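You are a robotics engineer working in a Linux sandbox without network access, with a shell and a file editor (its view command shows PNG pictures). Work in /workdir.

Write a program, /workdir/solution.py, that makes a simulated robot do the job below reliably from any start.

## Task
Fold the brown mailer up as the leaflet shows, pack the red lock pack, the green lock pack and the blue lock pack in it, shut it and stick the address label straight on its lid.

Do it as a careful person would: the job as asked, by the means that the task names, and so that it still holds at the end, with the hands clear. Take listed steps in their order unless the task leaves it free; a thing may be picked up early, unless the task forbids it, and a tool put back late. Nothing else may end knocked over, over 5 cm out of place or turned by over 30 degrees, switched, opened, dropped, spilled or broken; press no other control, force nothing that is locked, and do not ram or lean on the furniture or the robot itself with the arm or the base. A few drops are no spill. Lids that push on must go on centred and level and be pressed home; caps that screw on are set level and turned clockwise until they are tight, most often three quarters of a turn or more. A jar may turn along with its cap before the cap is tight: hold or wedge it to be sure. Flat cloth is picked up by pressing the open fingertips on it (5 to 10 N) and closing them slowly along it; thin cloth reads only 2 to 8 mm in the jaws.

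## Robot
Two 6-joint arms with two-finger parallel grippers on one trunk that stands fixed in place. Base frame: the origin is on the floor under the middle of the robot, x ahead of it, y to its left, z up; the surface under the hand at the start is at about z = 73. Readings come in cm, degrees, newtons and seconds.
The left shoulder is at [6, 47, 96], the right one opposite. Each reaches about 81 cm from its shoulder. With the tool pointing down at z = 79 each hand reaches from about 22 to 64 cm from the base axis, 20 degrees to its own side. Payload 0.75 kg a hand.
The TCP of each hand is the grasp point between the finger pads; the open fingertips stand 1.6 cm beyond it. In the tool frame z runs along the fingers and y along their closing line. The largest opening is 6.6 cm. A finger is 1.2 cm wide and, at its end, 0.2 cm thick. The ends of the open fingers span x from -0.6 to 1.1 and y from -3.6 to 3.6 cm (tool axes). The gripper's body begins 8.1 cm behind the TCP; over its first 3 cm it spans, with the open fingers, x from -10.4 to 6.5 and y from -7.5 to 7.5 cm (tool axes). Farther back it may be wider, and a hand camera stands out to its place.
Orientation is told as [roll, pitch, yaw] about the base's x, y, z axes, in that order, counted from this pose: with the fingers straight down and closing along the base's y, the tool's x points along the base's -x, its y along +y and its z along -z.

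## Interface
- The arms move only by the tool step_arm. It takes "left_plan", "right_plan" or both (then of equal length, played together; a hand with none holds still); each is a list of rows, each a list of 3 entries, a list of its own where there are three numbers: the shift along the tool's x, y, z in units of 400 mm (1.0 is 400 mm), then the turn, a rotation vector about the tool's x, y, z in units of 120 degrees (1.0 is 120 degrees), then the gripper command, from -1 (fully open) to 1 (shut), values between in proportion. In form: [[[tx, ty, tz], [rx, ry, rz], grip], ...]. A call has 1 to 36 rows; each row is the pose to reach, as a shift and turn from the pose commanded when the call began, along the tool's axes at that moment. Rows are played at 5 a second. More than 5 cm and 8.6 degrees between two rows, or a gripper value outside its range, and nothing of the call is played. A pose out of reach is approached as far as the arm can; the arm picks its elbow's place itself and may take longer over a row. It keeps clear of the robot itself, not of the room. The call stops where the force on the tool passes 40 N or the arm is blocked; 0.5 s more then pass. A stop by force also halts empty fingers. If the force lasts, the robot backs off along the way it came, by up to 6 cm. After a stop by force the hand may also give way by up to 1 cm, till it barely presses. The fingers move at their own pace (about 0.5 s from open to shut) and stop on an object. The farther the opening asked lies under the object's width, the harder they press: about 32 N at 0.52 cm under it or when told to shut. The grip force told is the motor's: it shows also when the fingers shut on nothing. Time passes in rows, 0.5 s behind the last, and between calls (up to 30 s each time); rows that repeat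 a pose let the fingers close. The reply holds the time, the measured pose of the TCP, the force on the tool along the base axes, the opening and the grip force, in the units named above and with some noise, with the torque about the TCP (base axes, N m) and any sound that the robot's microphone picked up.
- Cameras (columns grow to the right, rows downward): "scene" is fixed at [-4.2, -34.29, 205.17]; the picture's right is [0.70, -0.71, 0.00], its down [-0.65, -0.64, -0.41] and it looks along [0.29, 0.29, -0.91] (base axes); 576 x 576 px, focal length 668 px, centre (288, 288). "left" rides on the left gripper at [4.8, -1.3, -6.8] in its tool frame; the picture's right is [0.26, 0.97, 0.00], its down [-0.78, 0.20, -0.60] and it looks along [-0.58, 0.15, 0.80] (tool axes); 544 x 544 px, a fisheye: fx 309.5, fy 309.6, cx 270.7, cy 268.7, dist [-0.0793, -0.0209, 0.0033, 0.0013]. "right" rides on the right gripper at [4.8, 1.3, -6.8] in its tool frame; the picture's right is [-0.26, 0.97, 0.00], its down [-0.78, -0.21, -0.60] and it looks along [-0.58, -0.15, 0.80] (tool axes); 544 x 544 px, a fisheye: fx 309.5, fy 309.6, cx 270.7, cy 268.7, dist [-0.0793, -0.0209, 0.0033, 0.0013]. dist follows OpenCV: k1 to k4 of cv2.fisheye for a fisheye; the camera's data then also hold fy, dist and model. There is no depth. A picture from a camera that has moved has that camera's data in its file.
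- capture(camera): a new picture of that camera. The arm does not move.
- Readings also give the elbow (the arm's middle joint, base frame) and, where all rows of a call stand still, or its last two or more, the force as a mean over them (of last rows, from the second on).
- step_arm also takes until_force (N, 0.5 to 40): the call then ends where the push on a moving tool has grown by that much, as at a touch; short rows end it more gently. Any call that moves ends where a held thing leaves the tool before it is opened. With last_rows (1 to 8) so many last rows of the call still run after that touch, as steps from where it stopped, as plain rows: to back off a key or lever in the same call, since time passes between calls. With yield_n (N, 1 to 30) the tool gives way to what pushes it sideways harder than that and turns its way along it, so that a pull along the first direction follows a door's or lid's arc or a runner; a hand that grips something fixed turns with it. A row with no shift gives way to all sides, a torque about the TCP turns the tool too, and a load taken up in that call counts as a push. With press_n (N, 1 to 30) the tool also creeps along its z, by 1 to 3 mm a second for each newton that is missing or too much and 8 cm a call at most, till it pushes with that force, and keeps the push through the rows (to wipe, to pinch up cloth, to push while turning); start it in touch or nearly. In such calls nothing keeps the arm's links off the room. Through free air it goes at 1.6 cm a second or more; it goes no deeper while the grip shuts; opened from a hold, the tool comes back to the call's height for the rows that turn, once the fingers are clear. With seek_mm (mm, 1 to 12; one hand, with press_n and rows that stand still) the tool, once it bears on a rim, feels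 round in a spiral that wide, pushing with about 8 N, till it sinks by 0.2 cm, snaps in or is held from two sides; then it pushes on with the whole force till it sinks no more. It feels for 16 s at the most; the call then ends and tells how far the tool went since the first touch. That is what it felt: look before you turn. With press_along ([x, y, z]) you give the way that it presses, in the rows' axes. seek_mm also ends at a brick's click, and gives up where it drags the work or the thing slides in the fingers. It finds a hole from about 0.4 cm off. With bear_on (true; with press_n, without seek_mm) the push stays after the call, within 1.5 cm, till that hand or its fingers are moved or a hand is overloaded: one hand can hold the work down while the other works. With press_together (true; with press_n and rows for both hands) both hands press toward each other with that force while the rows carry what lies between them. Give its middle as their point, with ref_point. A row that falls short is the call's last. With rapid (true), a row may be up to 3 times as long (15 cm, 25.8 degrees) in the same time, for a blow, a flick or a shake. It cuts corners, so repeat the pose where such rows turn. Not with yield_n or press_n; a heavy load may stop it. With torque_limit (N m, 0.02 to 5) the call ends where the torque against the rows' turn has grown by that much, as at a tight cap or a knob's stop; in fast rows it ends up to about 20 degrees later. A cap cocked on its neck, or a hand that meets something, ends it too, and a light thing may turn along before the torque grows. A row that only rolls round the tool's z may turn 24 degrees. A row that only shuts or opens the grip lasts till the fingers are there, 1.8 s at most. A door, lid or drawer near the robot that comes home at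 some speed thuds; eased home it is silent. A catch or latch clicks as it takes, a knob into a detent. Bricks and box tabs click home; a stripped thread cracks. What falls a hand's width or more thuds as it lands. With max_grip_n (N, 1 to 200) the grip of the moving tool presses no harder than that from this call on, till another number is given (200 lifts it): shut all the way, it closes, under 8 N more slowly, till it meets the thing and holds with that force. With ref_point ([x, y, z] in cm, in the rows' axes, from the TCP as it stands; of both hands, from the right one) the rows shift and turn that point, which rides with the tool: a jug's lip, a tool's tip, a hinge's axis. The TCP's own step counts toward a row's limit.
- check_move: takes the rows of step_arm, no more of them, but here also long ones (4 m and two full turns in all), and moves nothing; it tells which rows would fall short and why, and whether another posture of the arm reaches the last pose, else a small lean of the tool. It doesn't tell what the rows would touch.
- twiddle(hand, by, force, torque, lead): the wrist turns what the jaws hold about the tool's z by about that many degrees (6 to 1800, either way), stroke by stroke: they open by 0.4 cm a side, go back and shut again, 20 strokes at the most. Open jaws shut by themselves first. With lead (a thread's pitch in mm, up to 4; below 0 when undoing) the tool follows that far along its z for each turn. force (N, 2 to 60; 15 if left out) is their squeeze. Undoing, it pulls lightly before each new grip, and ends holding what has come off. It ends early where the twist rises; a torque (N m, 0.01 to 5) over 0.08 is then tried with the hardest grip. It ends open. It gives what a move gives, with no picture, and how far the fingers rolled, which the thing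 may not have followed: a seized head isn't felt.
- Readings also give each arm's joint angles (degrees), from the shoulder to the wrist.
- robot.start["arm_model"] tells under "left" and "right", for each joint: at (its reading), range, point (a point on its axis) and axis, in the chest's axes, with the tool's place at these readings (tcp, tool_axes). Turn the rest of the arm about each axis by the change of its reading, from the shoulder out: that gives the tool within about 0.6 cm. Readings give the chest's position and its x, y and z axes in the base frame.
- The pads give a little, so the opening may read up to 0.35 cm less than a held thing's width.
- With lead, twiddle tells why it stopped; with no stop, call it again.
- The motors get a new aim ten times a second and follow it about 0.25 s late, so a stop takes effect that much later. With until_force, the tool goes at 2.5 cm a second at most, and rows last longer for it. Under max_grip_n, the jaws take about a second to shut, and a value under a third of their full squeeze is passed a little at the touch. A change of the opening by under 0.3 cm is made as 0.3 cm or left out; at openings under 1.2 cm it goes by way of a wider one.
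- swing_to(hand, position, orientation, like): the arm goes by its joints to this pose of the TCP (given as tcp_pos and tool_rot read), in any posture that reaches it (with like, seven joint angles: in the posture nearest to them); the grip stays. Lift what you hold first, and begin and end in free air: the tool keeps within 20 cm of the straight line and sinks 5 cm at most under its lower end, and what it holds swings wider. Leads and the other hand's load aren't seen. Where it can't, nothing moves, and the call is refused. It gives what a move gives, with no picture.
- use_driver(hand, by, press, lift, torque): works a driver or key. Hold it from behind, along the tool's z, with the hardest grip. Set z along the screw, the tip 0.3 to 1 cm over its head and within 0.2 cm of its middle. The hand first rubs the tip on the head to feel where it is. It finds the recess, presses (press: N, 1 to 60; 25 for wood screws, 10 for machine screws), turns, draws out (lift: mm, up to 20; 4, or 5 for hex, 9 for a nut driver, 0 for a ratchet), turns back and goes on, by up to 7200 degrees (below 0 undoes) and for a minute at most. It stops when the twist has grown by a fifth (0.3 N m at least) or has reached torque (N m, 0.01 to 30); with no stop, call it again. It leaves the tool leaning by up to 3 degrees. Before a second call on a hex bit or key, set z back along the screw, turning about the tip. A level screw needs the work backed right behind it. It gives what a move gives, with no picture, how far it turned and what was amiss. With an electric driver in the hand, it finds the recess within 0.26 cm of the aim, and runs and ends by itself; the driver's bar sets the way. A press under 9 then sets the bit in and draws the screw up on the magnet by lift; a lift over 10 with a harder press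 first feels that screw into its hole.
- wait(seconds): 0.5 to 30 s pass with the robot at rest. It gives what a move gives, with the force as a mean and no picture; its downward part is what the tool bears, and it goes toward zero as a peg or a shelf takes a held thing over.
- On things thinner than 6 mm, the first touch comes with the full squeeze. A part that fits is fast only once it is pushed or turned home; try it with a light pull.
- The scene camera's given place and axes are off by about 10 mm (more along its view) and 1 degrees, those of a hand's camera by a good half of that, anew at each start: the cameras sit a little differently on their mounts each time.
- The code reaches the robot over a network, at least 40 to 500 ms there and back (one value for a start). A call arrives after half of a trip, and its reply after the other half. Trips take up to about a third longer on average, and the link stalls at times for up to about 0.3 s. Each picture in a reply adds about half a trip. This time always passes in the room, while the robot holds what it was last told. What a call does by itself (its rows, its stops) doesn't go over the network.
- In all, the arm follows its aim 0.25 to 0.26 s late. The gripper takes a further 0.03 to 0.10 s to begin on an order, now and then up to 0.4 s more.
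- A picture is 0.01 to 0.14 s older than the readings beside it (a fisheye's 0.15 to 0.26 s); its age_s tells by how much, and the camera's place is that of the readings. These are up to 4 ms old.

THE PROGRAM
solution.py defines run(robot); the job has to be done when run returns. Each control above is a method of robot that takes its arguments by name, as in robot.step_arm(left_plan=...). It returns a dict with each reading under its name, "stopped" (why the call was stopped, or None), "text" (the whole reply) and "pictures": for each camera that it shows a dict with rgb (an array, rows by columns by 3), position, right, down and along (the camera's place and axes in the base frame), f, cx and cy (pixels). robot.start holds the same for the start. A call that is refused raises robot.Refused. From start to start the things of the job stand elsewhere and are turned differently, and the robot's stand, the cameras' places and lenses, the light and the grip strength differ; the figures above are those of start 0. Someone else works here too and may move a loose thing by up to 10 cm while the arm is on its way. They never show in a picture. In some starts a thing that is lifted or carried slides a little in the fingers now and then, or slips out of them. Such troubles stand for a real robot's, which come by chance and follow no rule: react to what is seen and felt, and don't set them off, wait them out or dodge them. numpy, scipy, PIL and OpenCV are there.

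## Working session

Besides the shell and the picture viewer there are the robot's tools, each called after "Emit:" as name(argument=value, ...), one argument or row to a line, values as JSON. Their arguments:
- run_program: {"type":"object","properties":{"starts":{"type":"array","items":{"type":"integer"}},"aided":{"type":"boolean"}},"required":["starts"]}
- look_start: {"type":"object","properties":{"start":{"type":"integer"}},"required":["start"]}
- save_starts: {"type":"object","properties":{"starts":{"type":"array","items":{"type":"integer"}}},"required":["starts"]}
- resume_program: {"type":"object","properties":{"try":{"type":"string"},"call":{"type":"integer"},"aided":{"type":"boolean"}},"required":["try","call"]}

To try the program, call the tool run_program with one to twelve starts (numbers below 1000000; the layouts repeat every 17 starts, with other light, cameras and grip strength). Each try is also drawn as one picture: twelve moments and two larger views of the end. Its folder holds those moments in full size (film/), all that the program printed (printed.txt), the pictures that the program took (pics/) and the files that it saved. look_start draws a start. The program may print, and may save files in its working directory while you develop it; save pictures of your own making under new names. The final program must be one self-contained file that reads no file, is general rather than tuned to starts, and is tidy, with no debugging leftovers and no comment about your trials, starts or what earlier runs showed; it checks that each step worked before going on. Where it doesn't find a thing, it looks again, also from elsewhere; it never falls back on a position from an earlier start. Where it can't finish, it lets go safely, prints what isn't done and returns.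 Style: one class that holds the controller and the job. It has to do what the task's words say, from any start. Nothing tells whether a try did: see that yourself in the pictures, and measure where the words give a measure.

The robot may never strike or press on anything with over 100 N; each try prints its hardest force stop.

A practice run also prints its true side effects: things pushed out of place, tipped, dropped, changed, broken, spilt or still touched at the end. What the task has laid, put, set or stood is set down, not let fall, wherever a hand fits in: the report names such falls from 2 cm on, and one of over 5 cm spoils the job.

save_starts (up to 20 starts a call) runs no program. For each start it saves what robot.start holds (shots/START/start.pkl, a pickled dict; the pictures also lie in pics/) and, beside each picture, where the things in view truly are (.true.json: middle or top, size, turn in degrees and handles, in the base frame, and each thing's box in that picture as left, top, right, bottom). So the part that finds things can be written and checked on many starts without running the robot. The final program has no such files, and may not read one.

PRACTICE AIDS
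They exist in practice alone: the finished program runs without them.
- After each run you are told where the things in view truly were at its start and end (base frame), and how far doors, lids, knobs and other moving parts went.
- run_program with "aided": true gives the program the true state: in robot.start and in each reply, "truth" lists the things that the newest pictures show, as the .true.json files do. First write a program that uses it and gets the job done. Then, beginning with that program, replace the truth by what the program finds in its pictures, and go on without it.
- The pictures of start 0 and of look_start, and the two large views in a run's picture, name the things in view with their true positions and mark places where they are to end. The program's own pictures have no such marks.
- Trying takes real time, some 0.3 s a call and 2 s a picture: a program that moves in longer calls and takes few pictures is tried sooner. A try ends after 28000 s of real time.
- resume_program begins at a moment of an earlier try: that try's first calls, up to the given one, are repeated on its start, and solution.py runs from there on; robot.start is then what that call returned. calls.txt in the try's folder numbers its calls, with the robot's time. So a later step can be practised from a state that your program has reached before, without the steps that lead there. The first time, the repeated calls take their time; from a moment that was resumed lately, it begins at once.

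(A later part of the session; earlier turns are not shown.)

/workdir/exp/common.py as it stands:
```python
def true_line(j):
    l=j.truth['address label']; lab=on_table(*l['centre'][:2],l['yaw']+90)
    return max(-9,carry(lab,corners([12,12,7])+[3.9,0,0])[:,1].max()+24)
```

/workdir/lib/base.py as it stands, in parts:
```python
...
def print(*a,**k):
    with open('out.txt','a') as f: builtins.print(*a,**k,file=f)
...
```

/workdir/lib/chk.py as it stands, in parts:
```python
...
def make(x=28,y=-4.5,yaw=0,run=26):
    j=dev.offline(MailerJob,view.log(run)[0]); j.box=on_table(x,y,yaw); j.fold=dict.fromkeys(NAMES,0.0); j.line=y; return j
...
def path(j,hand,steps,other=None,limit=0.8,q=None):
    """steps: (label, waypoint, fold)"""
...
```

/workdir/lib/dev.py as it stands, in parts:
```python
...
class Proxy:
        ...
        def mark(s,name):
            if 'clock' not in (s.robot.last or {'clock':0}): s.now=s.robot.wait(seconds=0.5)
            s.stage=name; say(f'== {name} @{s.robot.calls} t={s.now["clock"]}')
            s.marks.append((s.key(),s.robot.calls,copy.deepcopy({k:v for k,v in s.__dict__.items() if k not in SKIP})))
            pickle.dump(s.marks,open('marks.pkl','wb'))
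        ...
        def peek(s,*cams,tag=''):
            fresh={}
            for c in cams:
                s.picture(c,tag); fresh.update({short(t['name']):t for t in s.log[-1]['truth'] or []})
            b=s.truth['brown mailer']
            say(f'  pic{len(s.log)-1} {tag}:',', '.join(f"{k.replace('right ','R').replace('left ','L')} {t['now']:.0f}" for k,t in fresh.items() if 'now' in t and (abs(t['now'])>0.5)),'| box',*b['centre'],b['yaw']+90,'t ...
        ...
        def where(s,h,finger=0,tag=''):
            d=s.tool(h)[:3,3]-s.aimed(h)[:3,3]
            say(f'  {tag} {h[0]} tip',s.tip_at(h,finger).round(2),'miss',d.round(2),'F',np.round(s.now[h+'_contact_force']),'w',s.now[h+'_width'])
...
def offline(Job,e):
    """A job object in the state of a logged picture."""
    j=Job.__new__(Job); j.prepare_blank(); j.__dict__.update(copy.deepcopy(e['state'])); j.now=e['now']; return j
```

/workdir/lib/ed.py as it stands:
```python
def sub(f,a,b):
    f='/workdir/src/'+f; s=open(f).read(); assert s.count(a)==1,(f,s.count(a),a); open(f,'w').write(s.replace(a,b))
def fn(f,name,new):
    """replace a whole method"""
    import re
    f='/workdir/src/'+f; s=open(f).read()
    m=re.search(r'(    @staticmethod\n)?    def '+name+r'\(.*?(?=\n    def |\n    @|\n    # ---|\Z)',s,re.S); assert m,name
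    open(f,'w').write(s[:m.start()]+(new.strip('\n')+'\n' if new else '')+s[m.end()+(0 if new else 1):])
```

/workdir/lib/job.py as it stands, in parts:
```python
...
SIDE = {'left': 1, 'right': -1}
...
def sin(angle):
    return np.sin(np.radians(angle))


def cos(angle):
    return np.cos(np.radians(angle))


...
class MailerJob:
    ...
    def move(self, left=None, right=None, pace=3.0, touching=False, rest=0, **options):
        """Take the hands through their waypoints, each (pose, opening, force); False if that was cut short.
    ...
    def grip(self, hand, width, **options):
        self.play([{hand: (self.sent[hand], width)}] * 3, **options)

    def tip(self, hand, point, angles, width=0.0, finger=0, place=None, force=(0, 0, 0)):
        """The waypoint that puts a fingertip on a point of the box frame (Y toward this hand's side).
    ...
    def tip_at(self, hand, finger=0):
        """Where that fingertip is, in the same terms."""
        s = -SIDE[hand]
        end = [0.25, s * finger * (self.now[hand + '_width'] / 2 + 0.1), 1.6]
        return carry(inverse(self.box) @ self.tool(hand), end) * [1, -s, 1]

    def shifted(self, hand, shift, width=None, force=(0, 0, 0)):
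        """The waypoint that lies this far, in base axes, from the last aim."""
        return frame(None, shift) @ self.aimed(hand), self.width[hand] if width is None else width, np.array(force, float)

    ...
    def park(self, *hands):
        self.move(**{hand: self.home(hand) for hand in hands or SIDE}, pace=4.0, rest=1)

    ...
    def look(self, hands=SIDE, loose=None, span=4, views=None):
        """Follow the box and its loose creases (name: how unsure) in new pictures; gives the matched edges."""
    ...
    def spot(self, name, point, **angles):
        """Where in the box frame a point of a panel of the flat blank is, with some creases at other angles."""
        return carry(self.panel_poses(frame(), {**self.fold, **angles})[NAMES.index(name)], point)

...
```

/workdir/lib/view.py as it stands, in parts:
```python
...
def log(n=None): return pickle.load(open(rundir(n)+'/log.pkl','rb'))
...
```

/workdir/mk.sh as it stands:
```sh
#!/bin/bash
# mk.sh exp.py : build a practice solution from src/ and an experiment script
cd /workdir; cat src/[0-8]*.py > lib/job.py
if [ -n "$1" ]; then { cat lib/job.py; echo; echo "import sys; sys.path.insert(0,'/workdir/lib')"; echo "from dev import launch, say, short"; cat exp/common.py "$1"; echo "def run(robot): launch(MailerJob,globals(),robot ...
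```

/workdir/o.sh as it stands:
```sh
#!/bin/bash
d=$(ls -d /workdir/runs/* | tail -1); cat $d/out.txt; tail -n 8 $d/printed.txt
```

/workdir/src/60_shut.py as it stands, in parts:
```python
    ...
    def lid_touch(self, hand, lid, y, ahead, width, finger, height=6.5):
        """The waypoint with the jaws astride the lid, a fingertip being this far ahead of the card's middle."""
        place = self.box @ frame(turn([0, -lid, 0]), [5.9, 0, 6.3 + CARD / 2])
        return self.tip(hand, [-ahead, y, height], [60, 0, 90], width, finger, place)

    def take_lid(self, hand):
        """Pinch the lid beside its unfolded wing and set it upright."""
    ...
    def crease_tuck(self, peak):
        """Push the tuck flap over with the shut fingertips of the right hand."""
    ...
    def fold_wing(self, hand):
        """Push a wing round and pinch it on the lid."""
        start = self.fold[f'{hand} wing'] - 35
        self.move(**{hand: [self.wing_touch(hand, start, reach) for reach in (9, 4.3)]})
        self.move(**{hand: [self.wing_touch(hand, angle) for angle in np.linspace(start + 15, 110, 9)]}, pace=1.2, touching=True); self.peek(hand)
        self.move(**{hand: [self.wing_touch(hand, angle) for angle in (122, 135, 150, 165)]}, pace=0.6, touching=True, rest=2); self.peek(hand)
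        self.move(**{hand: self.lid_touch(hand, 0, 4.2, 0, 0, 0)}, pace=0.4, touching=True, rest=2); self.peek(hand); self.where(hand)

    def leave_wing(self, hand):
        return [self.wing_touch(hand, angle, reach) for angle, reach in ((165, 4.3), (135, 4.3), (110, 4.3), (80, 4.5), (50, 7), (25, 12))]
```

Emit:
resume_program(
  try="072_start4",
  call=422,
  aided=true,
)

```text
start 4: the program ran to its end; ended at 935 s after 21 calls; force stops 0; side effects: order box lid is still touched; order box right dust is still touched; picture: runs/074_start4/film.png
truly, at the start (base frame, cm): brown mailer middle [28.7, -3.6, 73.1], turned -103.0 degrees; red lock pack middle [26.3, 26.7, 74.0], turned -96.0 degrees; brown mailer inside top [29.1, -3.6, 73.3], turned -103.0 degrees; green lock pack middle [37.5, 25.1, 74.0], turned 89.0 degrees; blue lock pack middle [45.9, 14.7, 74.0], turned -88.0 degrees; address label middle [49.5, -35.0, 80.5], turned -111.0 degrees; brown mailer left inner wall middle [33.1, 15.4, 73.1], turned to 0.0 degrees (shut 90.0, open 0.0); brown mailer left wall top middle [32.3, 12.0, 73.1], turned to 0.0 degrees (shut 90.0, open 0.0); brown mailer left back ear middle [40.0, 5.7, 73.1], turned to 0.0 degrees (shut 90.0, open 0.0); brown mailer left outer wall middle [31.5, 8.6, 73.1], turned to -0.0 degrees (shut 90.0, open 0.0); brown mailer right back ear middle [34.7, -16.9, 73.1], turned to 0.0 degrees (shut 90.0, open 0.0); brown mailer left lid wing middle [48.6, 2.6, 73.1], turned to 0.0 degrees (shut 90.0, open 0.0); brown mailer right outer wall middle [25.8, -15.7, 73.1], turned to -0.0 degrees (shut 90.0, open 0.0); brown mailer right wall top middle [25.0, -19.1, 73.1], turned to 0.0 degrees (shut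 90.0, open 0.0); brown mailer back wall middle [37.5, -5.6, 73.1], turned to -0.0 degrees (shut 90.0, open 0.0); brown mailer right inner wall middle [24.3, -22.5, 73.1], turned to 0.0 degrees (shut 90.0, open 0.0)
truly, at the end (base frame, cm): brown mailer middle [30.9, 1.8, 73.2], turned -90.0 degrees; red lock pack middle [30.7, -1.2, 74.3], turned -87.0 degrees; brown mailer inside top [31.3, 1.8, 73.3], turned -90.0 degrees; green lock pack middle [30.4, 4.8, 74.3], turned -85.0 degrees; blue lock pack middle [30.5, 1.8, 76.3], turned 94.0 degrees; address label middle [49.5, -35.0, 80.5], turned -111.0 degrees; brown mailer right lid wing middle [36.4, -4.0, 85.3], turned to 172.0 degrees (shut 90.0, open 0.0); brown mailer left lid wing middle [36.4, 12.4, 85.3], turned to 7.6 degrees (shut 90.0, open 0.0); brown mailer lid middle [36.7, 1.8, 85.2], turned to -0.5 degrees (shut 90.0, open 0.0); brown mailer tuck flap middle [37.8, 1.8, 93.5], turned to -23.5 degrees (shut 90.0, open 0.0); brown mailer right wall top middle [30.9, -7.2, 79.5], turned to 81.8 degrees (shut 90.0, open 0.0); brown mailer left wall top middle [30.9, 10.9, 79.5], turned to 80.9 degrees (shut 90.0, open 0.0); brown mailer right back ear middle [34.2, -7.2, 76.1], turned to 89.5 degrees (shut 90.0, open 0.0); brown mailer left back ear middle [34.2, 10.9, 76.1], turned to 89.5 degrees (shut 90.0, open 0.0); brown mailer right inner wall middle [30.9, -6.8, 76.4], turned to 97.4 degrees (shut 90.0, open 0.0); brown mailer right outer wall middle [30.9, -7.5, 76.3], turned to 89.6 degrees (shut 90.0, open 0.0)
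truly, parts that move: brown mailer left inner wall turns from 90 (shut) to 0 (open) degrees: 0 at the start, 0 to 98.4 on the way, 98.4 at the end; brown mailer left wall top turns from 90 (shut) to 0 (open) degrees: 0 at the start, 0 to 80.9 on the way, 80.9 at the end; brown mailer left back ear turns from 90 (shut) to 0 (open) degrees: 0 at the start, 0 to 89.5 on the way, 89.5 at the end; brown mailer left outer wall turns from 90 (shut) to 0 (open) degrees: -0 at the start, -0 to 89.6 on the way, 89.6 at the end; brown mailer right back ear turns from 90 (shut) to 0 (open) degrees: 0 at the start, 0 to 89.5 on the way, 89.5 at the end; brown mailer left lid wing turns from 90 (shut) to 0 (open) degrees: 0 at the start, 0 to 8.3 on the way, 7.6 at the end; brown mailer right outer wall turns from 90 (shut) to 0 (open) degrees: -0 at the start, -0 to 89.6 on the way, 89.6 at the end; brown mailer right wall top turns from 90 (shut) to 0 (open) degrees: 0 at the start, 0 to 81.8 on the way, 81.8 at the end
```

```bash
cd /workdir && ./o.sh; python3 lib/view.py - "range(len(L))" 4 380
```

```text
resumed 0.4 072_start4 packed
True
   l tip [ 5.78  6.37 13.5 ] miss [-0.12 -0.12  0.54] F [ 6. -3. -0.] w 0.2
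33.0
  pic0 : Lwing 7, lid -2, Ltop 81, Linner 98, Louter 90, back 90, Rtop 82, front 90 | box 30.4 1.2 73.2 1.0 tilt 0
  pic2 : tuck 10, Lwing 8, lid 8, Ltop 81, Linner 98, Louter 90, back 91, Rtop 82, front 90 | box 30.0 1.5 73.1 -7.0 tilt 0
  pic3 : Lwing 7, Ltop 81, Linner 98, Louter 90, back 91, front 90, Rtop 82 | box 30.5 1.4 73.2 0.0 tilt 0
== tuck @435 t=920.5
  pic4 : Rwing 104, Lwing 8, Rtop 82, Ltop 81, tuck -24, Rback ear 90, Rinner 97, Router 90, Linner 98 | box 30.7 1.7 73.1 -1.0 tilt 0
  pic5 : Rwing 158, Lwing 7, Rtop 82, tuck -24, Ltop 81, Rback ear 90, Rinner 97, Lback ear 90, Router 90 | box 31.1 1.8 73.2 1.0 tilt 0
  pic6 : Rwing 172, Lwing 8, tuck -24, Rtop 82, Ltop 81, Rback ear 90, Lback ear 90, Rinner 97, Router 90 | box 30.9 1.8 73.2 0.0 tilt 0
   r tip [ 5.9   4.45 12.82] miss [-0.01 -0.24 -0.12] F [-6. -5.  2.] w 0.61
== right wing @443 t=934.6
end @443 t=934.6
```

View /workdir/tmp/a.png

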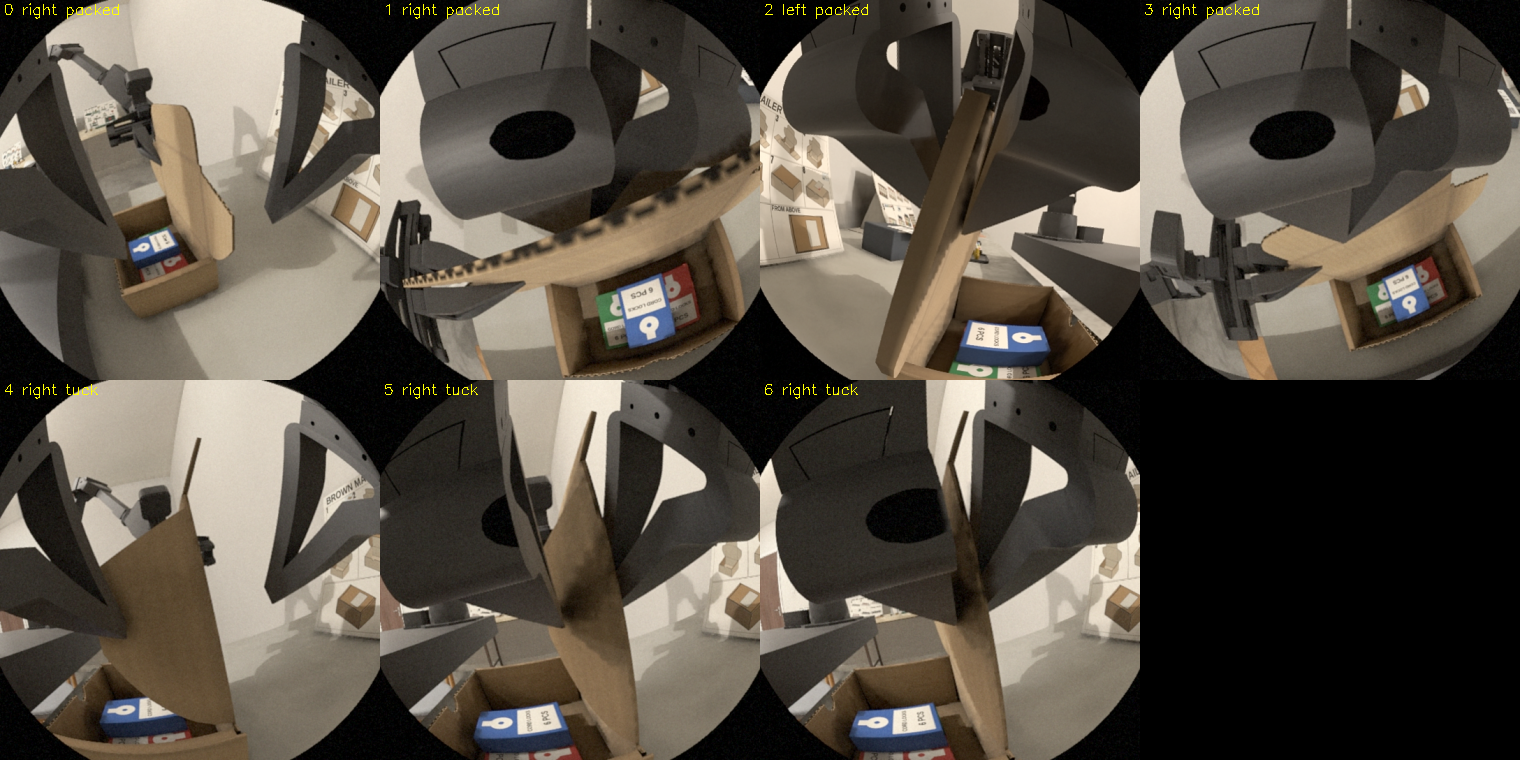

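```bash
cd /workdir && cat > tmp/p15.py <<'E'
import sys; sys.path.insert(0,'/workdir/lib')
from chk import *
L=view.log(74)
for i in (1,2):
    j=dev.offline(MailerJob,L[i]); print(j.tip_at('right'),j.now['right_contact_force'],j.now['left_contact_force'],j.now['left_width'],j.tip_at('left'))
    for t in L[i]['truth']: print('  ',t['name'],t['centre'],t.get('now'),t.get('tilt'))
E
python3 tmp/p15.py; python3 lib/view.py - "[1,2]" 2 700
```

```text
[ 4.  -0.1 17.6] [5.1, -2.5, 13.9] [1.5, -3.3, -2.9] 0.31 [ 4.8  5.9 13.4]
   brown mailer [30.0, 1.5, 73.1] None 0
   red lock pack [29.8, -1.3, 74.3] None 0Traceback (most recent call last):
  File "/workdir/tmp/p15.py", line 6, in <module>
    for t in L[i]['truth']: print('  ',t['name'],t['centre'],t.get('now'),t.get('tilt'))
                                                 ~^^^^^^^^^^
KeyError: 'centre'
```

View /workdir/tmp/a.png

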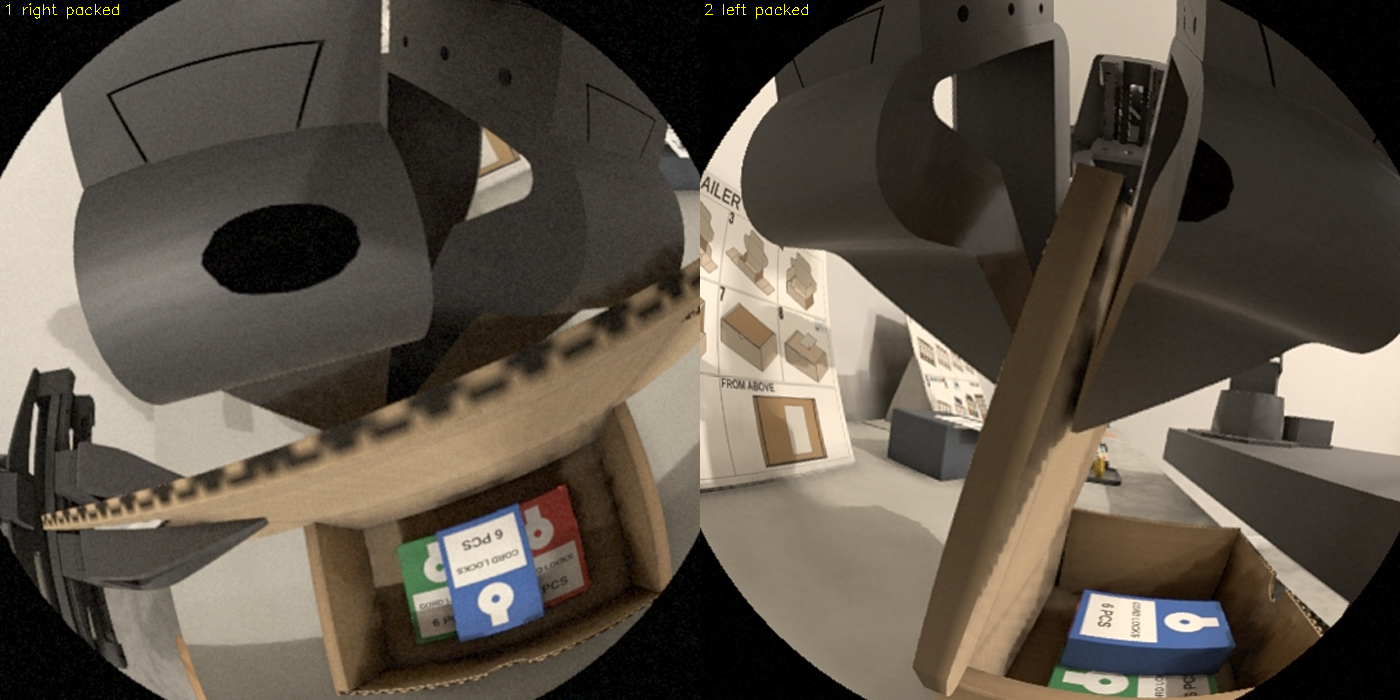

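```bash
cd /workdir && python3 - <<'E'
import sys; sys.path.insert(0,'lib')
from ed import *
fn('60_shut.py','crease_tuck','''    def crease_tuck(self, peak):
        """Push the tuck flap forward with the flank of the right hand's shut fingers, then down."""
        def at(x, z):
            return self.tip('right', [x, -0.5, z], [20, np.interp(x, [2, 6], [-8, -22]), 0])

        x, _, z = self.spot('tuck', [28.0, 0, -0.3], tuck=peak)
        self.move(right=[self.tip('right', [10, 14, 26], [20, -22, 0]), at(11.5, 26), at(11.5, 20.4)])
        self.move(right=[at(6, 20.4)], pace=1.0, touching=True); self.peek('left'); self.where('right')
        self.move(right=[at(1.8, 20.4)], pace=1.0, touching=True); self.peek('left'); self.where('right')
        self.move(right=[at(1.5, 18), at(x, z)], pace=1.0, touching=True, rest=3); self.peek('left'); self.where('right')
        self.move(right=[at(1.5, 18), at(1.2, 21), at(1.2, 25), self.tip('right', [3, 17, 24], [40, 0, 45])], touching=True)
        self.fold['tuck'] = 0.55 * peak
''')
E
cat > exp/e40.py <<'E'
def script(j):
    if j.stage=='packed':
        say(j.take_lid('left')); j.where('left')
        j.crease_tuck(118); j.peek('right'); j.mark('tuck')
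    if j.stage=='tuck':
        j.fold_wing('right')
        j.move(left=[j.lid_touch('left',0,y,0,5,0) for y in (6.5,6.5,17)],touching=True)
        j.fold_wing('left'); j.mark('pinched wings')
    if j.stage=='pinched wings':
        j.move(**{h:j.leave_wing(h) for h in SIDE},pace=1.2,touching=True,max_grip_n=200)
        j.fold.update({'left wing':100,'right wing':100,'lid':-10})
        j.park(); j.look(loose={'lid':15,'tuck':8,'left wing':8,'right wing':8}); j.peek('scene'); j.mark('creased')
E
./mk.sh exp/e40.py
```

```text
(no output)
```

Emit:
resume_program(
  try="072_start4",
  call=422,
  aided=true,
)

```text
start 4: the program ran to its end; ended at 959 s after 37 calls; force stops 0; side effects: none; picture: runs/075_start4/film.png
truly, at the start (base frame, cm): brown mailer middle [28.7, -3.6, 73.1], turned -103.0 degrees; red lock pack middle [26.3, 26.7, 74.0], turned -96.0 degrees; brown mailer inside top [29.1, -3.6, 73.3], turned -103.0 degrees; green lock pack middle [37.5, 25.1, 74.0], turned 89.0 degrees; blue lock pack middle [45.9, 14.7, 74.0], turned -88.0 degrees; address label middle [49.5, -35.0, 80.5], turned -111.0 degrees; brown mailer left inner wall middle [33.1, 15.4, 73.1], turned to 0.0 degrees (shut 90.0, open 0.0); brown mailer left wall top middle [32.3, 12.0, 73.1], turned to 0.0 degrees (shut 90.0, open 0.0); brown mailer left back ear middle [40.0, 5.7, 73.1], turned to 0.0 degrees (shut 90.0, open 0.0); brown mailer left outer wall middle [31.5, 8.6, 73.1], turned to -0.0 degrees (shut 90.0, open 0.0); brown mailer right back ear middle [34.7, -16.9, 73.1], turned to 0.0 degrees (shut 90.0, open 0.0); brown mailer left lid wing middle [48.6, 2.6, 73.1], turned to 0.0 degrees (shut 90.0, open 0.0); brown mailer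 right outer wall middle [25.8, -15.7, 73.1], turned to -0.0 degrees (shut 90.0, open 0.0); brown mailer right wall top middle [25.0, -19.1, 73.1], turned to 0.0 degrees (shut 90.0, open 0.0); brown mailer back wall middle [37.5, -5.6, 73.1], turned to -0.0 degrees (shut 90.0, open 0.0); brown mailer right inner wall middle [24.3, -22.5, 73.1], turned to 0.0 degrees (shut 90.0, open 0.0)
truly, at the end (base frame, cm): brown mailer middle [31.2, 2.0, 73.1], turned -91.0 degrees; red lock pack middle [30.8, -0.8, 74.3], turned -90.0 degrees; brown mailer inside top [31.6, 2.0, 73.3], turned -91.0 degrees; green lock pack middle [30.9, 5.3, 74.3], turned -88.0 degrees; blue lock pack middle [30.7, 2.2, 76.3], turned 90.0 degrees; address label middle [49.5, -35.0, 80.5], turned -111.0 degrees; brown mailer left lid wing middle [35.5, 10.0, 85.5], turned to 92.1 degrees (shut 90.0, open 0.0); brown mailer right lid wing middle [35.2, -5.7, 85.5], turned to 103.5 degrees (shut 90.0, open 0.0); brown mailer left wall top middle [31.4, 11.0, 79.5], turned to 80.9 degrees (shut 90.0, open 0.0); brown mailer tuck flap middle [38.2, 1.8, 93.7], turned to 5.1 degrees (shut 90.0, open 0.0); brown mailer right wall top middle [31.0, -7.0, 79.5], turned to 81.8 degrees (shut 90.0, open 0.0); brown mailer left outer wall middle [31.4, 11.4, 76.3], turned to 89.6 degrees (shut 90.0, open 0.0); brown mailer left inner wall middle [31.4, 10.6, 76.5], turned to 98.4 degrees (shut 90.0, open 0.0); brown mailer lid middle [37.6, 1.9, 85.2], turned to -6.4 degrees (shut 90.0, open 0.0); brown mailer right outer wall middle [31.0, -7.3, 76.3], turned to 89.6 degrees (shut 90.0, open 0.0); brown mailer right inner wall middle [31.0, -6.6, 76.4], turned to 97.4 degrees (shut 90.0, open 0.0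)
truly, parts that move: brown mailer left inner wall turns from 90 (shut) to 0 (open) degrees: 0 at the start, 0 to 98.4 on the way, 98.4 at the end; brown mailer left wall top turns from 90 (shut) to 0 (open) degrees: 0 at the start, 0 to 80.9 on the way, 80.9 at the end; brown mailer left back ear turns from 90 (shut) to 0 (open) degrees: 0 at the start, 0 to 89.5 on the way, 89.5 at the end; brown mailer left outer wall turns from 90 (shut) to 0 (open) degrees: -0 at the start, -0 to 89.6 on the way, 89.6 at the end; brown mailer right back ear turns from 90 (shut) to 0 (open) degrees: 0 at the start, 0 to 89.5 on the way, 89.5 at the end; brown mailer left lid wing turns from 90 (shut) to 0 (open) degrees: 0 at the start, 0 to 172 on the way, 92.1 at the end; brown mailer right outer wall turns from 90 (shut) to 0 (open) degrees: -0 at the start, -0 to 89.6 on the way, 89.6 at the end; brown mailer right wall top turns from 90 (shut) to 0 (open) degrees: 0 at the start, 0 to 81.8 on the way, 81.8 at the end
```

```bash
cd /workdir && ./o.sh; python3 lib/view.py - "range(len(L))" 5 310
```

```text
resumed 0.4 072_start4 packed
True
   l tip [ 5.77  6.36 13.52] miss [-0.13 -0.13  0.56] F [ 6. -3. -0.] w 0.2
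  pic0 : tuck 10, Lwing 7, lid 2, Ltop 81, Lback ear 90, Linner 98, Louter 90, back 91, front 90 | box 30.5 1.4 73.1 -1.0 tilt 0
   r tip [ 7.01  0.05 20.69] miss [ 0.99 -0.54  0.29] F [11. 14.  0.] w 0.0
  pic1 : tuck 17, Lwing 8, lid 5, Ltop 81, Lback ear 90, Linner 98, Louter 90, back 91, front 90 | box 30.2 1.4 73.1 -4.0 tilt 0
   r tip [ 3.56  0.24 20.69] miss [ 1.71 -0.74  0.29] F [ 4.  1. -4.] w 0.0
  pic2 : tuck 19, Lwing 8, lid 9, Ltop 81, Lback ear 90, Linner 98, Louter 90, back 91, Rtop 82 | box 30.1 1.5 73.1 -7.0 tilt 0
   r tip [ 3.91  0.16 17.64] miss [ 1.96 -0.7   1.3 ] F [ 5.  1. 15.] w 0.0
  pic3 : Lwing 7, lid -1, Ltop 81, tuck 5, Linner 98, Louter 90, back 91, Lfront ear 90, front 90 | box 30.5 1.4 73.2 0.0 tilt 0
== tuck @437 t=923.3
  pic4 : Rwing 107, Lwing 8, Rtop 82, Ltop 81, tuck 5, Rback ear 90, Rinner 97, Router 90, Linner 98 | box 30.5 1.7 73.1 -1.0 tilt 0
  pic5 : Rwing 159, Lwing 7, tuck 5, Rtop 82, Ltop 81, Rback ear 90, Lback ear 90, Rinner 97, Router 90 | box 31.1 1.8 73.2 1.0 tilt 0
  pic6 : Rwing 172, Lwing 8, tuck 5, Rtop 82, Ltop 81, Rback ear 90, Lback ear 90, Rinner 97, Router 90 | box 31.0 1.8 73.1 0.0 tilt 0
   r tip [ 5.99  4.35 12.96] miss [ 0.08 -0.15  0.02] F [-7. -6.  3.] w 0.65
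  pic7 : Rwing 172, Lwing 115, lid -1, tuck 5, Ltop 81, Rtop 82, Lback ear 90, Rback ear 90, Linner 98, Rinner 97 | box 30.8 2.2 73.1 -1.0 tilt 0
  pic8 : Rwing 172, Lwing 163, lid -2, tuck 5, Rtop 82, Ltop 81, Rback ear 90, Lback ear 90, back 91, Rinner 97 | box 31.2 2.1 73.1 -2.0 tilt 0
  pic9 : Rwing 172, Lwing 172, lid -2, tuck 5, Rtop 82, Ltop 81, Rback ear 90, Lback ear 90, back 91, Rinner 97 | box 31.1 2.1 73.2 -2.0 tilt 0
   l tip [ 6.21  4.59 12.91] miss [ 0.3   0.38 -0.03] F [-6.  6.  2.] w 0.82
== pinched wings @453 t=948.5
  look11 [31.4  2.2] -1.3 err [ 0.2  0.2 -0.3] good 395/602 lid -6/-6 tuck 60/5 Lwing 95/92 Rwing 100/104
  pic12 : Lwing 92, Rwing 104, Ltop 81, tuck 5, Rtop 82, Louter 90, Linner 98, lid -6, Router 90, Rinner 97 | box 31.2 2.0 73.1 -1.0 tilt 0
== creased @459 t=958.5
end @459 t=958.5
```

View /workdir/tmp/a.png

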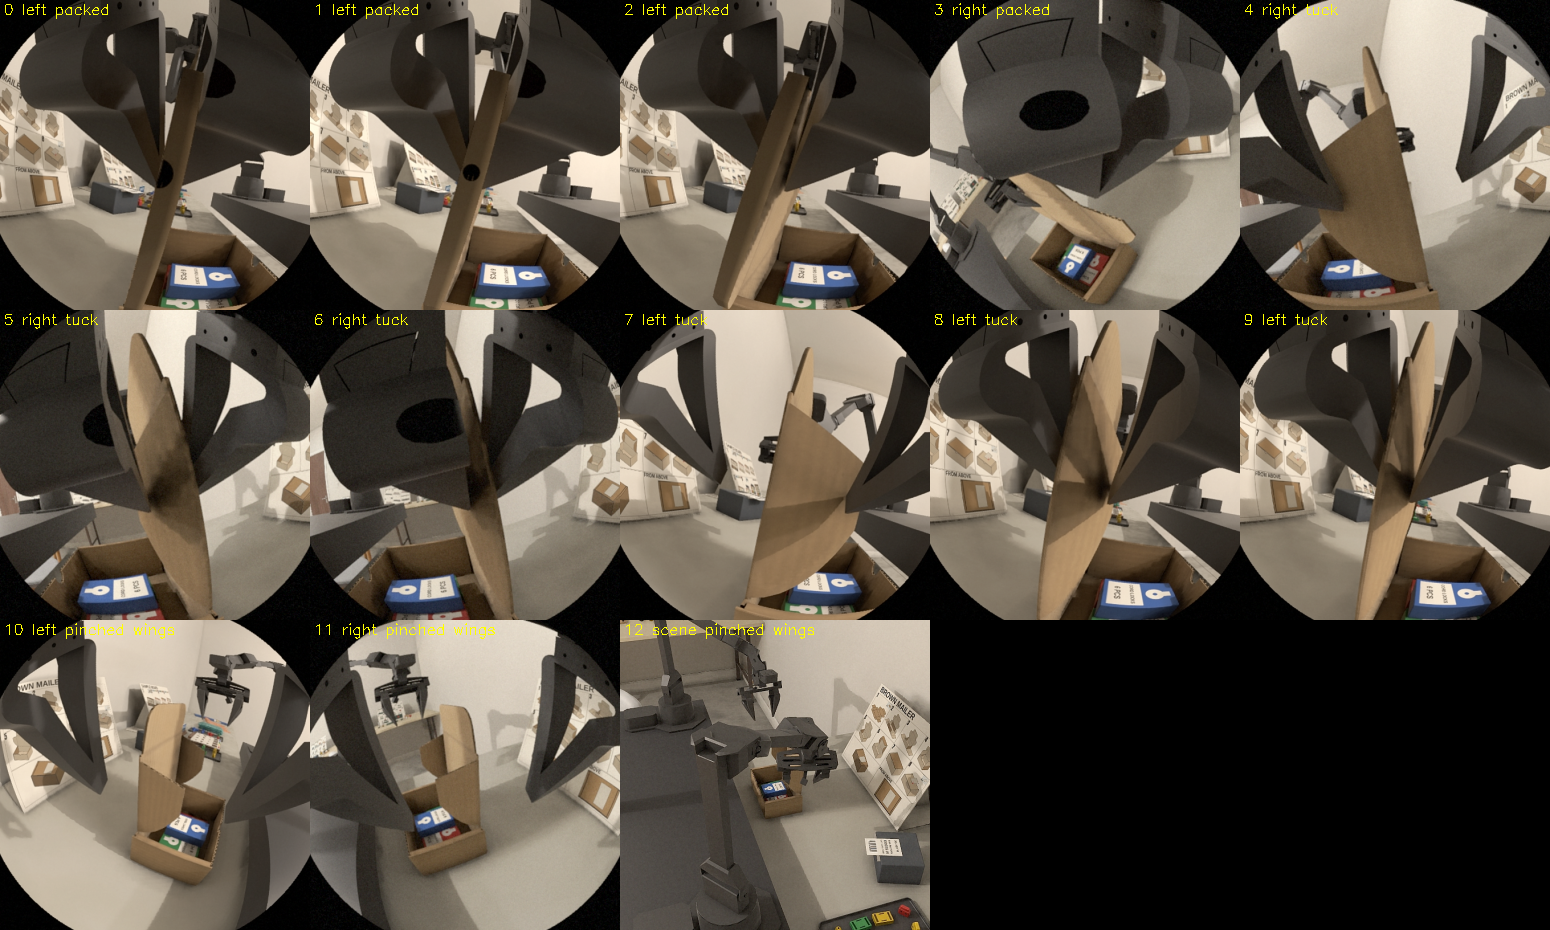

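```bash
cd /workdir && python3 - <<'E'
import sys; sys.path.insert(0,'lib')
from ed import *
fn('60_shut.py','crease_tuck','''    def crease_tuck(self, peak):
        """Push the tuck flap forward with the flank of the right hand's shut fingers, then down."""
        def at(x, z, push=0):
            return self.tip('right', [x, 0, z], [15, -38, 0], force=[-push, 0, 0])

        x, _, z = self.spot('tuck', [28.0, 0, -0.3], tuck=peak)
        self.move(right=[self.tip('right', [12, 16, 28], [15, -38, 0]), at(13, 28), at(13, 20.6)])
        self.move(right=[at(6, 20.6, 3)], pace=1.0, touching=True); self.peek('left'); self.where('right')
        self.move(right=[at(1.4, 20.6, 3)], pace=1.0, touching=True); self.peek('left'); self.where('right')
        self.move(right=[at(1.3, 18), at(x, z)], pace=1.0, touching=True, rest=3); self.peek('left'); self.where('right')
        self.move(right=[at(1.3, 18), at(1.2, 21), at(1.2, 25), self.tip('right', [3, 17, 24], [40, 0, 45])], touching=True)
        self.fold['tuck'] = 0.55 * peak
''')
E
./mk.sh exp/e40.py
```

```text
(no output)
```

Emit:
resume_program(
  try="072_start4",
  call=422,
  aided=true,
)

```text
start 4: the program ran to its end; ended at 960 s after 37 calls; force stops 0; side effects: none; picture: runs/076_start4/film.png
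truly, at the start (base frame, cm): brown mailer middle [28.7, -3.6, 73.1], turned -103.0 degrees; red lock pack middle [26.3, 26.7, 74.0], turned -96.0 degrees; brown mailer inside top [29.1, -3.6, 73.3], turned -103.0 degrees; green lock pack middle [37.5, 25.1, 74.0], turned 89.0 degrees; blue lock pack middle [45.9, 14.7, 74.0], turned -88.0 degrees; address label middle [49.5, -35.0, 80.5], turned -111.0 degrees; brown mailer left inner wall middle [33.1, 15.4, 73.1], turned to 0.0 degrees (shut 90.0, open 0.0); brown mailer left wall top middle [32.3, 12.0, 73.1], turned to 0.0 degrees (shut 90.0, open 0.0); brown mailer left back ear middle [40.0, 5.7, 73.1], turned to 0.0 degrees (shut 90.0, open 0.0); brown mailer left outer wall middle [31.5, 8.6, 73.1], turned to -0.0 degrees (shut 90.0, open 0.0); brown mailer right back ear middle [34.7, -16.9, 73.1], turned to 0.0 degrees (shut 90.0, open 0.0); brown mailer left lid wing middle [48.6, 2.6, 73.1], turned to 0.0 degrees (shut 90.0, open 0.0); brown mailer right outer wall middle [25.8, -15.7, 73.1], turned to -0.0 degrees (shut 90.0, open 0.0); brown mailer right wall top middle [25.0, -19.1, 73.1], turned to 0.0 degrees (shut 90.0, open 0.0); brown mailer back wall middle [37.5, -5.6, 73.1], turned to -0.0 degrees (shut 90.0, open 0.0); brown mailer right inner wall middle [24.3, -22.5, 73.1], turned to 0.0 degrees (shut 90.0, open 0.0)
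truly, at the end (base frame, cm): brown mailer middle [30.9, 2.1, 73.1], turned -91.0 degrees; red lock pack middle [30.8, -0.8, 74.3], turned -89.0 degrees; brown mailer inside top [31.3, 2.1, 73.3], turned -91.0 degrees; green lock pack middle [30.6, 5.3, 74.3], turned -88.0 degrees; blue lock pack middle [30.7, 2.2, 76.3], turned 92.0 degrees; address label middle [49.5, -35.0, 80.5], turned -111.0 degrees; brown mailer left lid wing middle [35.4, 10.1, 85.5], turned to 93.8 degrees (shut 90.0, open 0.0); brown mailer right lid wing middle [35.3, -5.6, 85.5], turned to 103.5 degrees (shut 90.0, open 0.0); brown mailer left wall top middle [31.0, 11.1, 79.5], turned to 80.9 degrees (shut 90.0, open 0.0); brown mailer tuck flap middle [36.3, 2.0, 92.7], turned to 54.8 degrees (shut 90.0, open 0.0); brown mailer right wall top middle [30.9, -6.9, 79.5], turned to 81.8 degrees (shut 90.0, open 0.0); brown mailer left outer wall middle [31.0, 11.4, 76.3], turned to 89.6 degrees (shut 90.0, open 0.0); brown mailer left inner wall middle [31.0, 10.7, 76.5], turned to 98.3 degrees (shut 90.0, open 0.0); brown mailer lid middle [37.6, 2.0, 85.1], turned to -8.7 degrees (shut 90.0, open 0.0); brown mailer right outer wall middle [30.9, -7.3, 76.3], turned to 89.6 degrees (shut 90.0, open 0.0); brown mailer right inner wall middle [30.9, -6.6, 76.4], turned to 97.4 degrees (shut 90.0, open 0.0)
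truly, parts that move: brown mailer left inner wall turns from 90 (shut) to 0 (open) degrees: 0 at the start, 0 to 98.4 on the way, 98.3 at the end; brown mailer left wall top turns from 90 (shut) to 0 (open) degrees: 0 at the start, 0 to 80.9 on the way, 80.9 at the end; brown mailer left back ear turns from 90 (shut) to 0 (open) degrees: 0 at the start, 0 to 89.5 on the way, 89.5 at the end; brown mailer left outer wall turns from 90 (shut) to 0 (open) degrees: -0 at the start, -0 to 89.6 on the way, 89.6 at the end; brown mailer right back ear turns from 90 (shut) to 0 (open) degrees: 0 at the start, 0 to 89.5 on the way, 89.5 at the end; brown mailer left lid wing turns from 90 (shut) to 0 (open) degrees: 0 at the start, 0 to 172 on the way, 93.8 at the end; brown mailer right outer wall turns from 90 (shut) to 0 (open) degrees: -0 at the start, -0 to 89.6 on the way, 89.6 at the end; brown mailer right wall top turns from 90 (shut) to 0 (open) degrees: 0 at the start, 0 to 81.8 on the way, 81.8 at the end
```

```bash
cd /workdir && ./o.sh; python3 lib/view.py - "[0,1,2,3,6,9,10,11]" 4 380
```

```text
resumed 0.4 072_start4 packed
True
   l tip [ 5.75  6.39 13.48] miss [-0.15 -0.1   0.52] F [ 5. -3. -0.] w 0.2
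  pic0 : tuck 19, Lwing 7, lid 3, Ltop 81, Lback ear 90, Linner 98, Louter 90, back 91, front 90 | box 30.4 1.4 73.1 -2.0 tilt 0
   r tip [ 6.28  0.14 21.1 ] miss [ 0.27 -0.14  0.49] F [10. 13. -0.] w 0.0
  pic1 : tuck 44, Lwing 8, lid 4, Ltop 81, Lback ear 90, Linner 98, Louter 90, back 91, front 90 | box 30.2 1.4 73.2 -3.0 tilt 0
   r tip [ 1.96  0.3  20.92] miss [ 0.54 -0.29  0.31] F [ 8. 13. -1.] w 0.0
  pic2 : tuck 105, Lwing 8, lid 3, Ltop 81, Lback ear 90, Linner 98, Louter 90, back 91, Rtop 82 | box 30.2 1.4 73.1 -3.0 tilt 0
   r tip [ 2.32  0.14 17.27] miss [ 0.4  -0.15  0.93] F [2. 3. 9.] w 0.0
  pic3 : Lwing 7, lid -1, tuck 55, Ltop 81, Linner 98, Louter 90, back 91, Lfront ear 90, front 90 | box 30.5 1.5 73.2 0.0 tilt 0
== tuck @437 t=924.3
  pic4 : Rwing 104, Lwing 8, lid -1, Rtop 82, tuck 55, Ltop 81, Rinner 97, Router 90, Linner 98, Louter 90 | box 30.5 1.8 73.1 -1.0 tilt 0
  pic5 : Rwing 160, Lwing 7, lid -1, tuck 55, Rtop 82, Ltop 81, Rinner 97, Lback ear 90, Router 90, back 91 | box 31.1 1.9 73.2 1.0 tilt 0
  pic6 : Rwing 172, Lwing 8, lid -1, tuck 55, Rtop 82, Ltop 81, Rback ear 90, Lback ear 90, Rinner 97, Router 90 | box 30.9 1.9 73.1 0.0 tilt 0
   r tip [ 5.91  4.28 12.85] miss [ 0.01 -0.08 -0.09] F [-6. -7.  4.] w 0.65
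  pic7 : Rwing 172, Lwing 118, lid -2, tuck 55, Ltop 81, Rtop 82, Rback ear 90, Lback ear 90, Rinner 97, Linner 98 | box 30.7 2.0 73.1 1.0 tilt 0
  pic8 : Rwing 172, Lwing 165, lid -2, tuck 55, Rtop 82, Ltop 81, Rback ear 90, Lback ear 90, back 91, Rinner 97 | box 31.1 2.0 73.1 -1.0 tilt 0
  pic9 : Rwing 172, Lwing 172, lid -2, tuck 55, Rtop 82, Ltop 81, Rback ear 90, Lback ear 90, back 91, Rinner 97 | box 30.9 2.0 73.2 -1.0 tilt 0
   l tip [ 6.06  4.46 12.86] miss [ 0.15  0.26 -0.08] F [-6.  5.  1.] w 0.82
== pinched wings @453 t=949.8
  look11 [31.2  2.3] -0.6 err [0.3 0.2 0.4] good 474/577 lid -8/-9 tuck 55/55 Lwing 96/94 Rwing 100/104
  pic12 : Lwing 94, Rwing 104, Ltop 81, tuck 55, Rtop 82, Louter 90, Linner 98, lid -9, Router 90, Rinner 97 | box 30.9 2.1 73.1 -1.0 tilt 0
== creased @459 t=959.5
end @459 t=959.5
```

View /workdir/tmp/a.png

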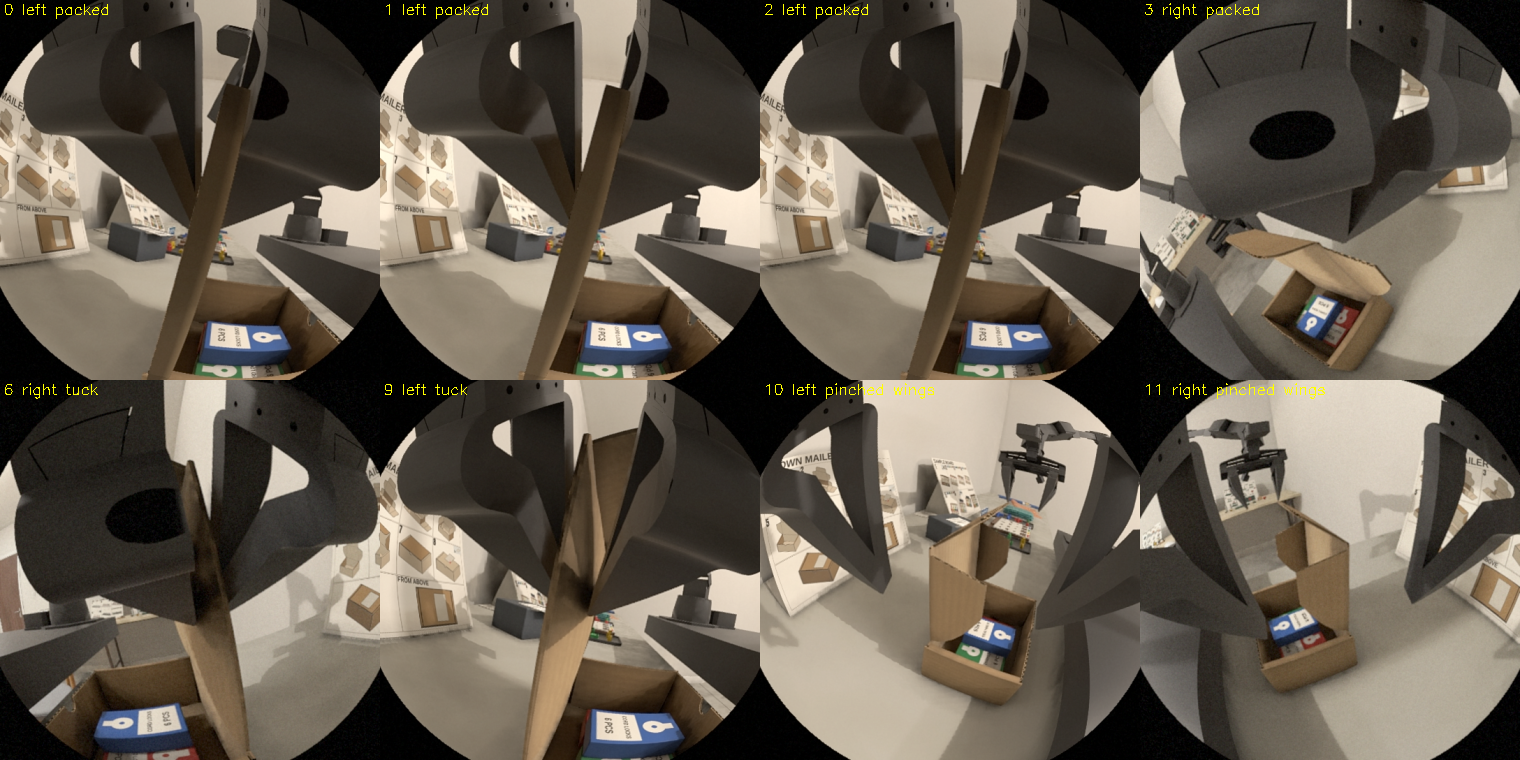

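```bash
cd /workdir
cat >> src/60_shut.py <<'E'

    def lid_push(self, lid, reach=8.0, press=0.0):
        """The left hand's waypoint with its shut fingertips on the outside of the lid."""
        gap = np.interp(lid, [-15, 15, 50, 90], [1.6, 0.7, 0.3, 0.1])
        return self.tip('left', self.spot('lid', [12.2 + reach, 2, -gap], lid=lid), [32, 10, 0],
                        force=press * np.array([-cos(lid), 0, -sin(lid)]))

    def tuck_push(self, lid, tuck, gap=0.3, press=0.0):
        """The right hand's waypoint with its shut fingertips on the outside of the tuck flap."""
        x, _, z = self.spot('tuck', [26.7, 0, -gap], lid=lid, tuck=tuck)
        return self.tip('right', [x, 2, z], [28, -38, 0], force=press * np.array([-cos(lid + tuck), 0, -sin(lid + tuck)]))

    def shut(self):
        """Swing the lid down with one hand while the other steers the tuck flap in behind the front wall."""
        lid, tuck = self.fold['lid'], self.fold['tuck']
        self.move(left=[self.lid_push(lid - 15, 17), self.lid_push(lid - 8)],
                  right=[self.tuck_push(lid, tuck, gap) for gap in (5, 1.5)])
        steps = [(lid, tuck, 0), (lid + 3, 85, 2), (15, 92, 3), (25, 94, 3), (35, 96, 3), (42, 104, 3.5), (48, 112, 3.5),
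                 (55, 120, 3.5), (62, 120, 3.5), (68, 114, 3.5)]
        for part in (steps[:3], steps[3:5], steps[5:8], steps[8:9], steps[9:]):
            self.move(left=[self.lid_push(lid, press=1.5 * (lid > 40)) for lid, _, _ in part],
                      right=[self.tuck_push(lid, tuck, 0.3, press) for lid, tuck, press in part], pace=0.7, touching=True)
            self.where('left'); self.where('right', tag=str(part[-1])); self.peek('scene')
        self.move(left=[self.lid_push(lid, press=2) for lid in (72, 80)],
                  right=[self.shifted('right', shift) for shift in ([-1.5, 0, 0], [-4, -2, 2])], pace=0.7, touching=True); self.peek('scene')
        self.move(left=[self.lid_push(90, press=press) for press in (2, 10)], pace=0.7, touching=True, rest=2); self.where('left'); self.peek('scene')
E
./mk.sh; cat > tmp/p14.py <<'E'
import sys; sys.path.insert(0,'/workdir/lib')
from chk import *
j=make(31,1.5,0,76); j.fold.update(view.log(76)[-1]['state']['fold']); print({k:round(v) for k,v in j.fold.items()})
L='left';R='right'
path(j,L,[('a',j.lid_push(-24,17),{}),('b',j.lid_push(-17),{})],j.tuck_push(-9,55,5))
for lid,t in ((-9,55),(-6,85),(15,92),(35,96),(48,112),(55,120),(62,120),(68,114)):
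    f={'lid':lid,'tuck':t}
    path(j,L,[(f'{lid}',j.lid_push(lid),f)],j.tuck_push(lid,t)); path(j,R,[(f'{t}',j.tuck_push(lid,t),f)])
E
python3 tmp/p14.py
```

```text
{'base': 0, 'front': 90, 'back': 90, 'lid': -8, 'tuck': 55, 'left front ear': 90, 'left back ear': 90, 'left wing': 96, 'left outer': 90, 'left top': 81, 'left inner': 98, 'right front ear': 90, 'right back ear': 90, 'right wing': 100, 'right outer': 90, 'right top': 81, 'right inner': 98}
       a reach 0.0 q [37 41 54 33 76 28] table 24.7 plat 22.6 xmax 60 hands 4.1 {}
       b reach 0.0 q [40 37 76 37 59 20] table 17.0 plat 18.1 xmax 56 hands 2.8 {'fish:tuck': 0.4}
      -9 reach 0.0 q [41 35 78 37 58 20] table 17.5 plat 16.9 xmax 54 hands 4.0 {'f+:lid': -0.2, 'f+:tuck': -0.2, 's+:lid': 0.8, 's+:tuck': 0.5, 'f-:lid': -0.0, 'f-:tuck': -0.0, 'fish:tuck': 0.3}
      55 reach 0.0 q [ 65  20  98 -50  32 111] table 21.2 plat 10.5 xmax 40  {'f+:tuck': -0.4, 'f-:tuck': -0.6}
      -6 reach 0.0 q [41 34 80 37 58 20] table 17.7 plat 16.4 xmax 54 hands 4.0 {'f+:lid': -0.1, 'f+:tuck': -0.0, 'f-:lid': 0.1, 'f-:tuck': 0.1}
      85 reach 0.0 q [ 67  20 100 -54  32 117] table 19.9 plat 9.2 xmax 38  {'f+:tuck': -0.0, 'f-:tuck': -0.1}
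      15 reach 0.0 q [44 30 88 38 54 20] table 17.8 plat 12.9 xmax 50 hands 4.0 {'f+:lid': 0.1, 'f+:tuck': 0.6, 'f-:lid': 0.1, 'f-:tuck': 0.8}
      92 reach 0.0 q [ 73  19 105 -61  33 129] table 18.1 plat 7.4 xmax 34  {'f+:tuck': 0.1, 'f-:tuck': 0.1}
      35 reach 0.0 q [46 27 94 40 49 19] table 16.8 plat 10.0 xmax 47 hands 3.9 {'f+:lid': -0.0, 'f-:lid': 0.1}
      96 reach 0.0 q [ 77  21 109 -68  34 141] table 15.2 plat 4.5 xmax 31  {'f+:tuck': 0.2, 'f-:tuck': 0.2}
      48 reach 0.0 q [48 27 98 42 46 18] table 15.6 plat 8.5 xmax 46 hands 3.6 {'f+:lid': -0.0, 'f-:lid': 0.1}
     112 reach 0.0 q [ 79  25 110 -74  33 149] table 12.5 plat 1.8 xmax 30  {'f+:tuck': -0.0, 'f-:tuck': -0.0}
      55 reach 0.0 q [48 27 99 43 44 17] table 14.8 plat 7.8 xmax 45 hands 3.6 {'f+:lid': -0.0, 'f-:lid': 0.0}
     120 reach 0.0 q [ 79  27 110 -77  33 153] table 11.1 plat 0.4 xmax 30  {'f+:tuck': -0.1, 'f-:tuck': -0.1}
      62 reach 0.0 q [ 49  27 101  44  43  15] table 14.0 plat 7.2 xmax 45 hands 3.4 {'f+:lid': -0.0, 'f-:lid': 0.0}
     120 reach 0.0 q [ 79  28 111 -80  33 157] table 9.8 plat -0.9 xmax 29  {'f+:lid': 0.6, 'f+:tuck': -0.1, 'f-:lid': 0.8, 'f-:tuck': -0.1}
      68 reach 0.0 q [ 49  28 102  45  42  14] table 13.2 plat 6.8 xmax 44 hands 3.5 {'f+:lid': 0.0, 'f-:lid': 0.1}
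     114 reach 0.0 q [ 80  30 111 -82  33 160] table 8.7 plat -2.0 xmax 29  {'f+:front': 0.7, 'f+:lid': 0.6, 'f+:tuck': -0.1, 'f-:front': 0.6, 'f-:tuck': -0.1}
```

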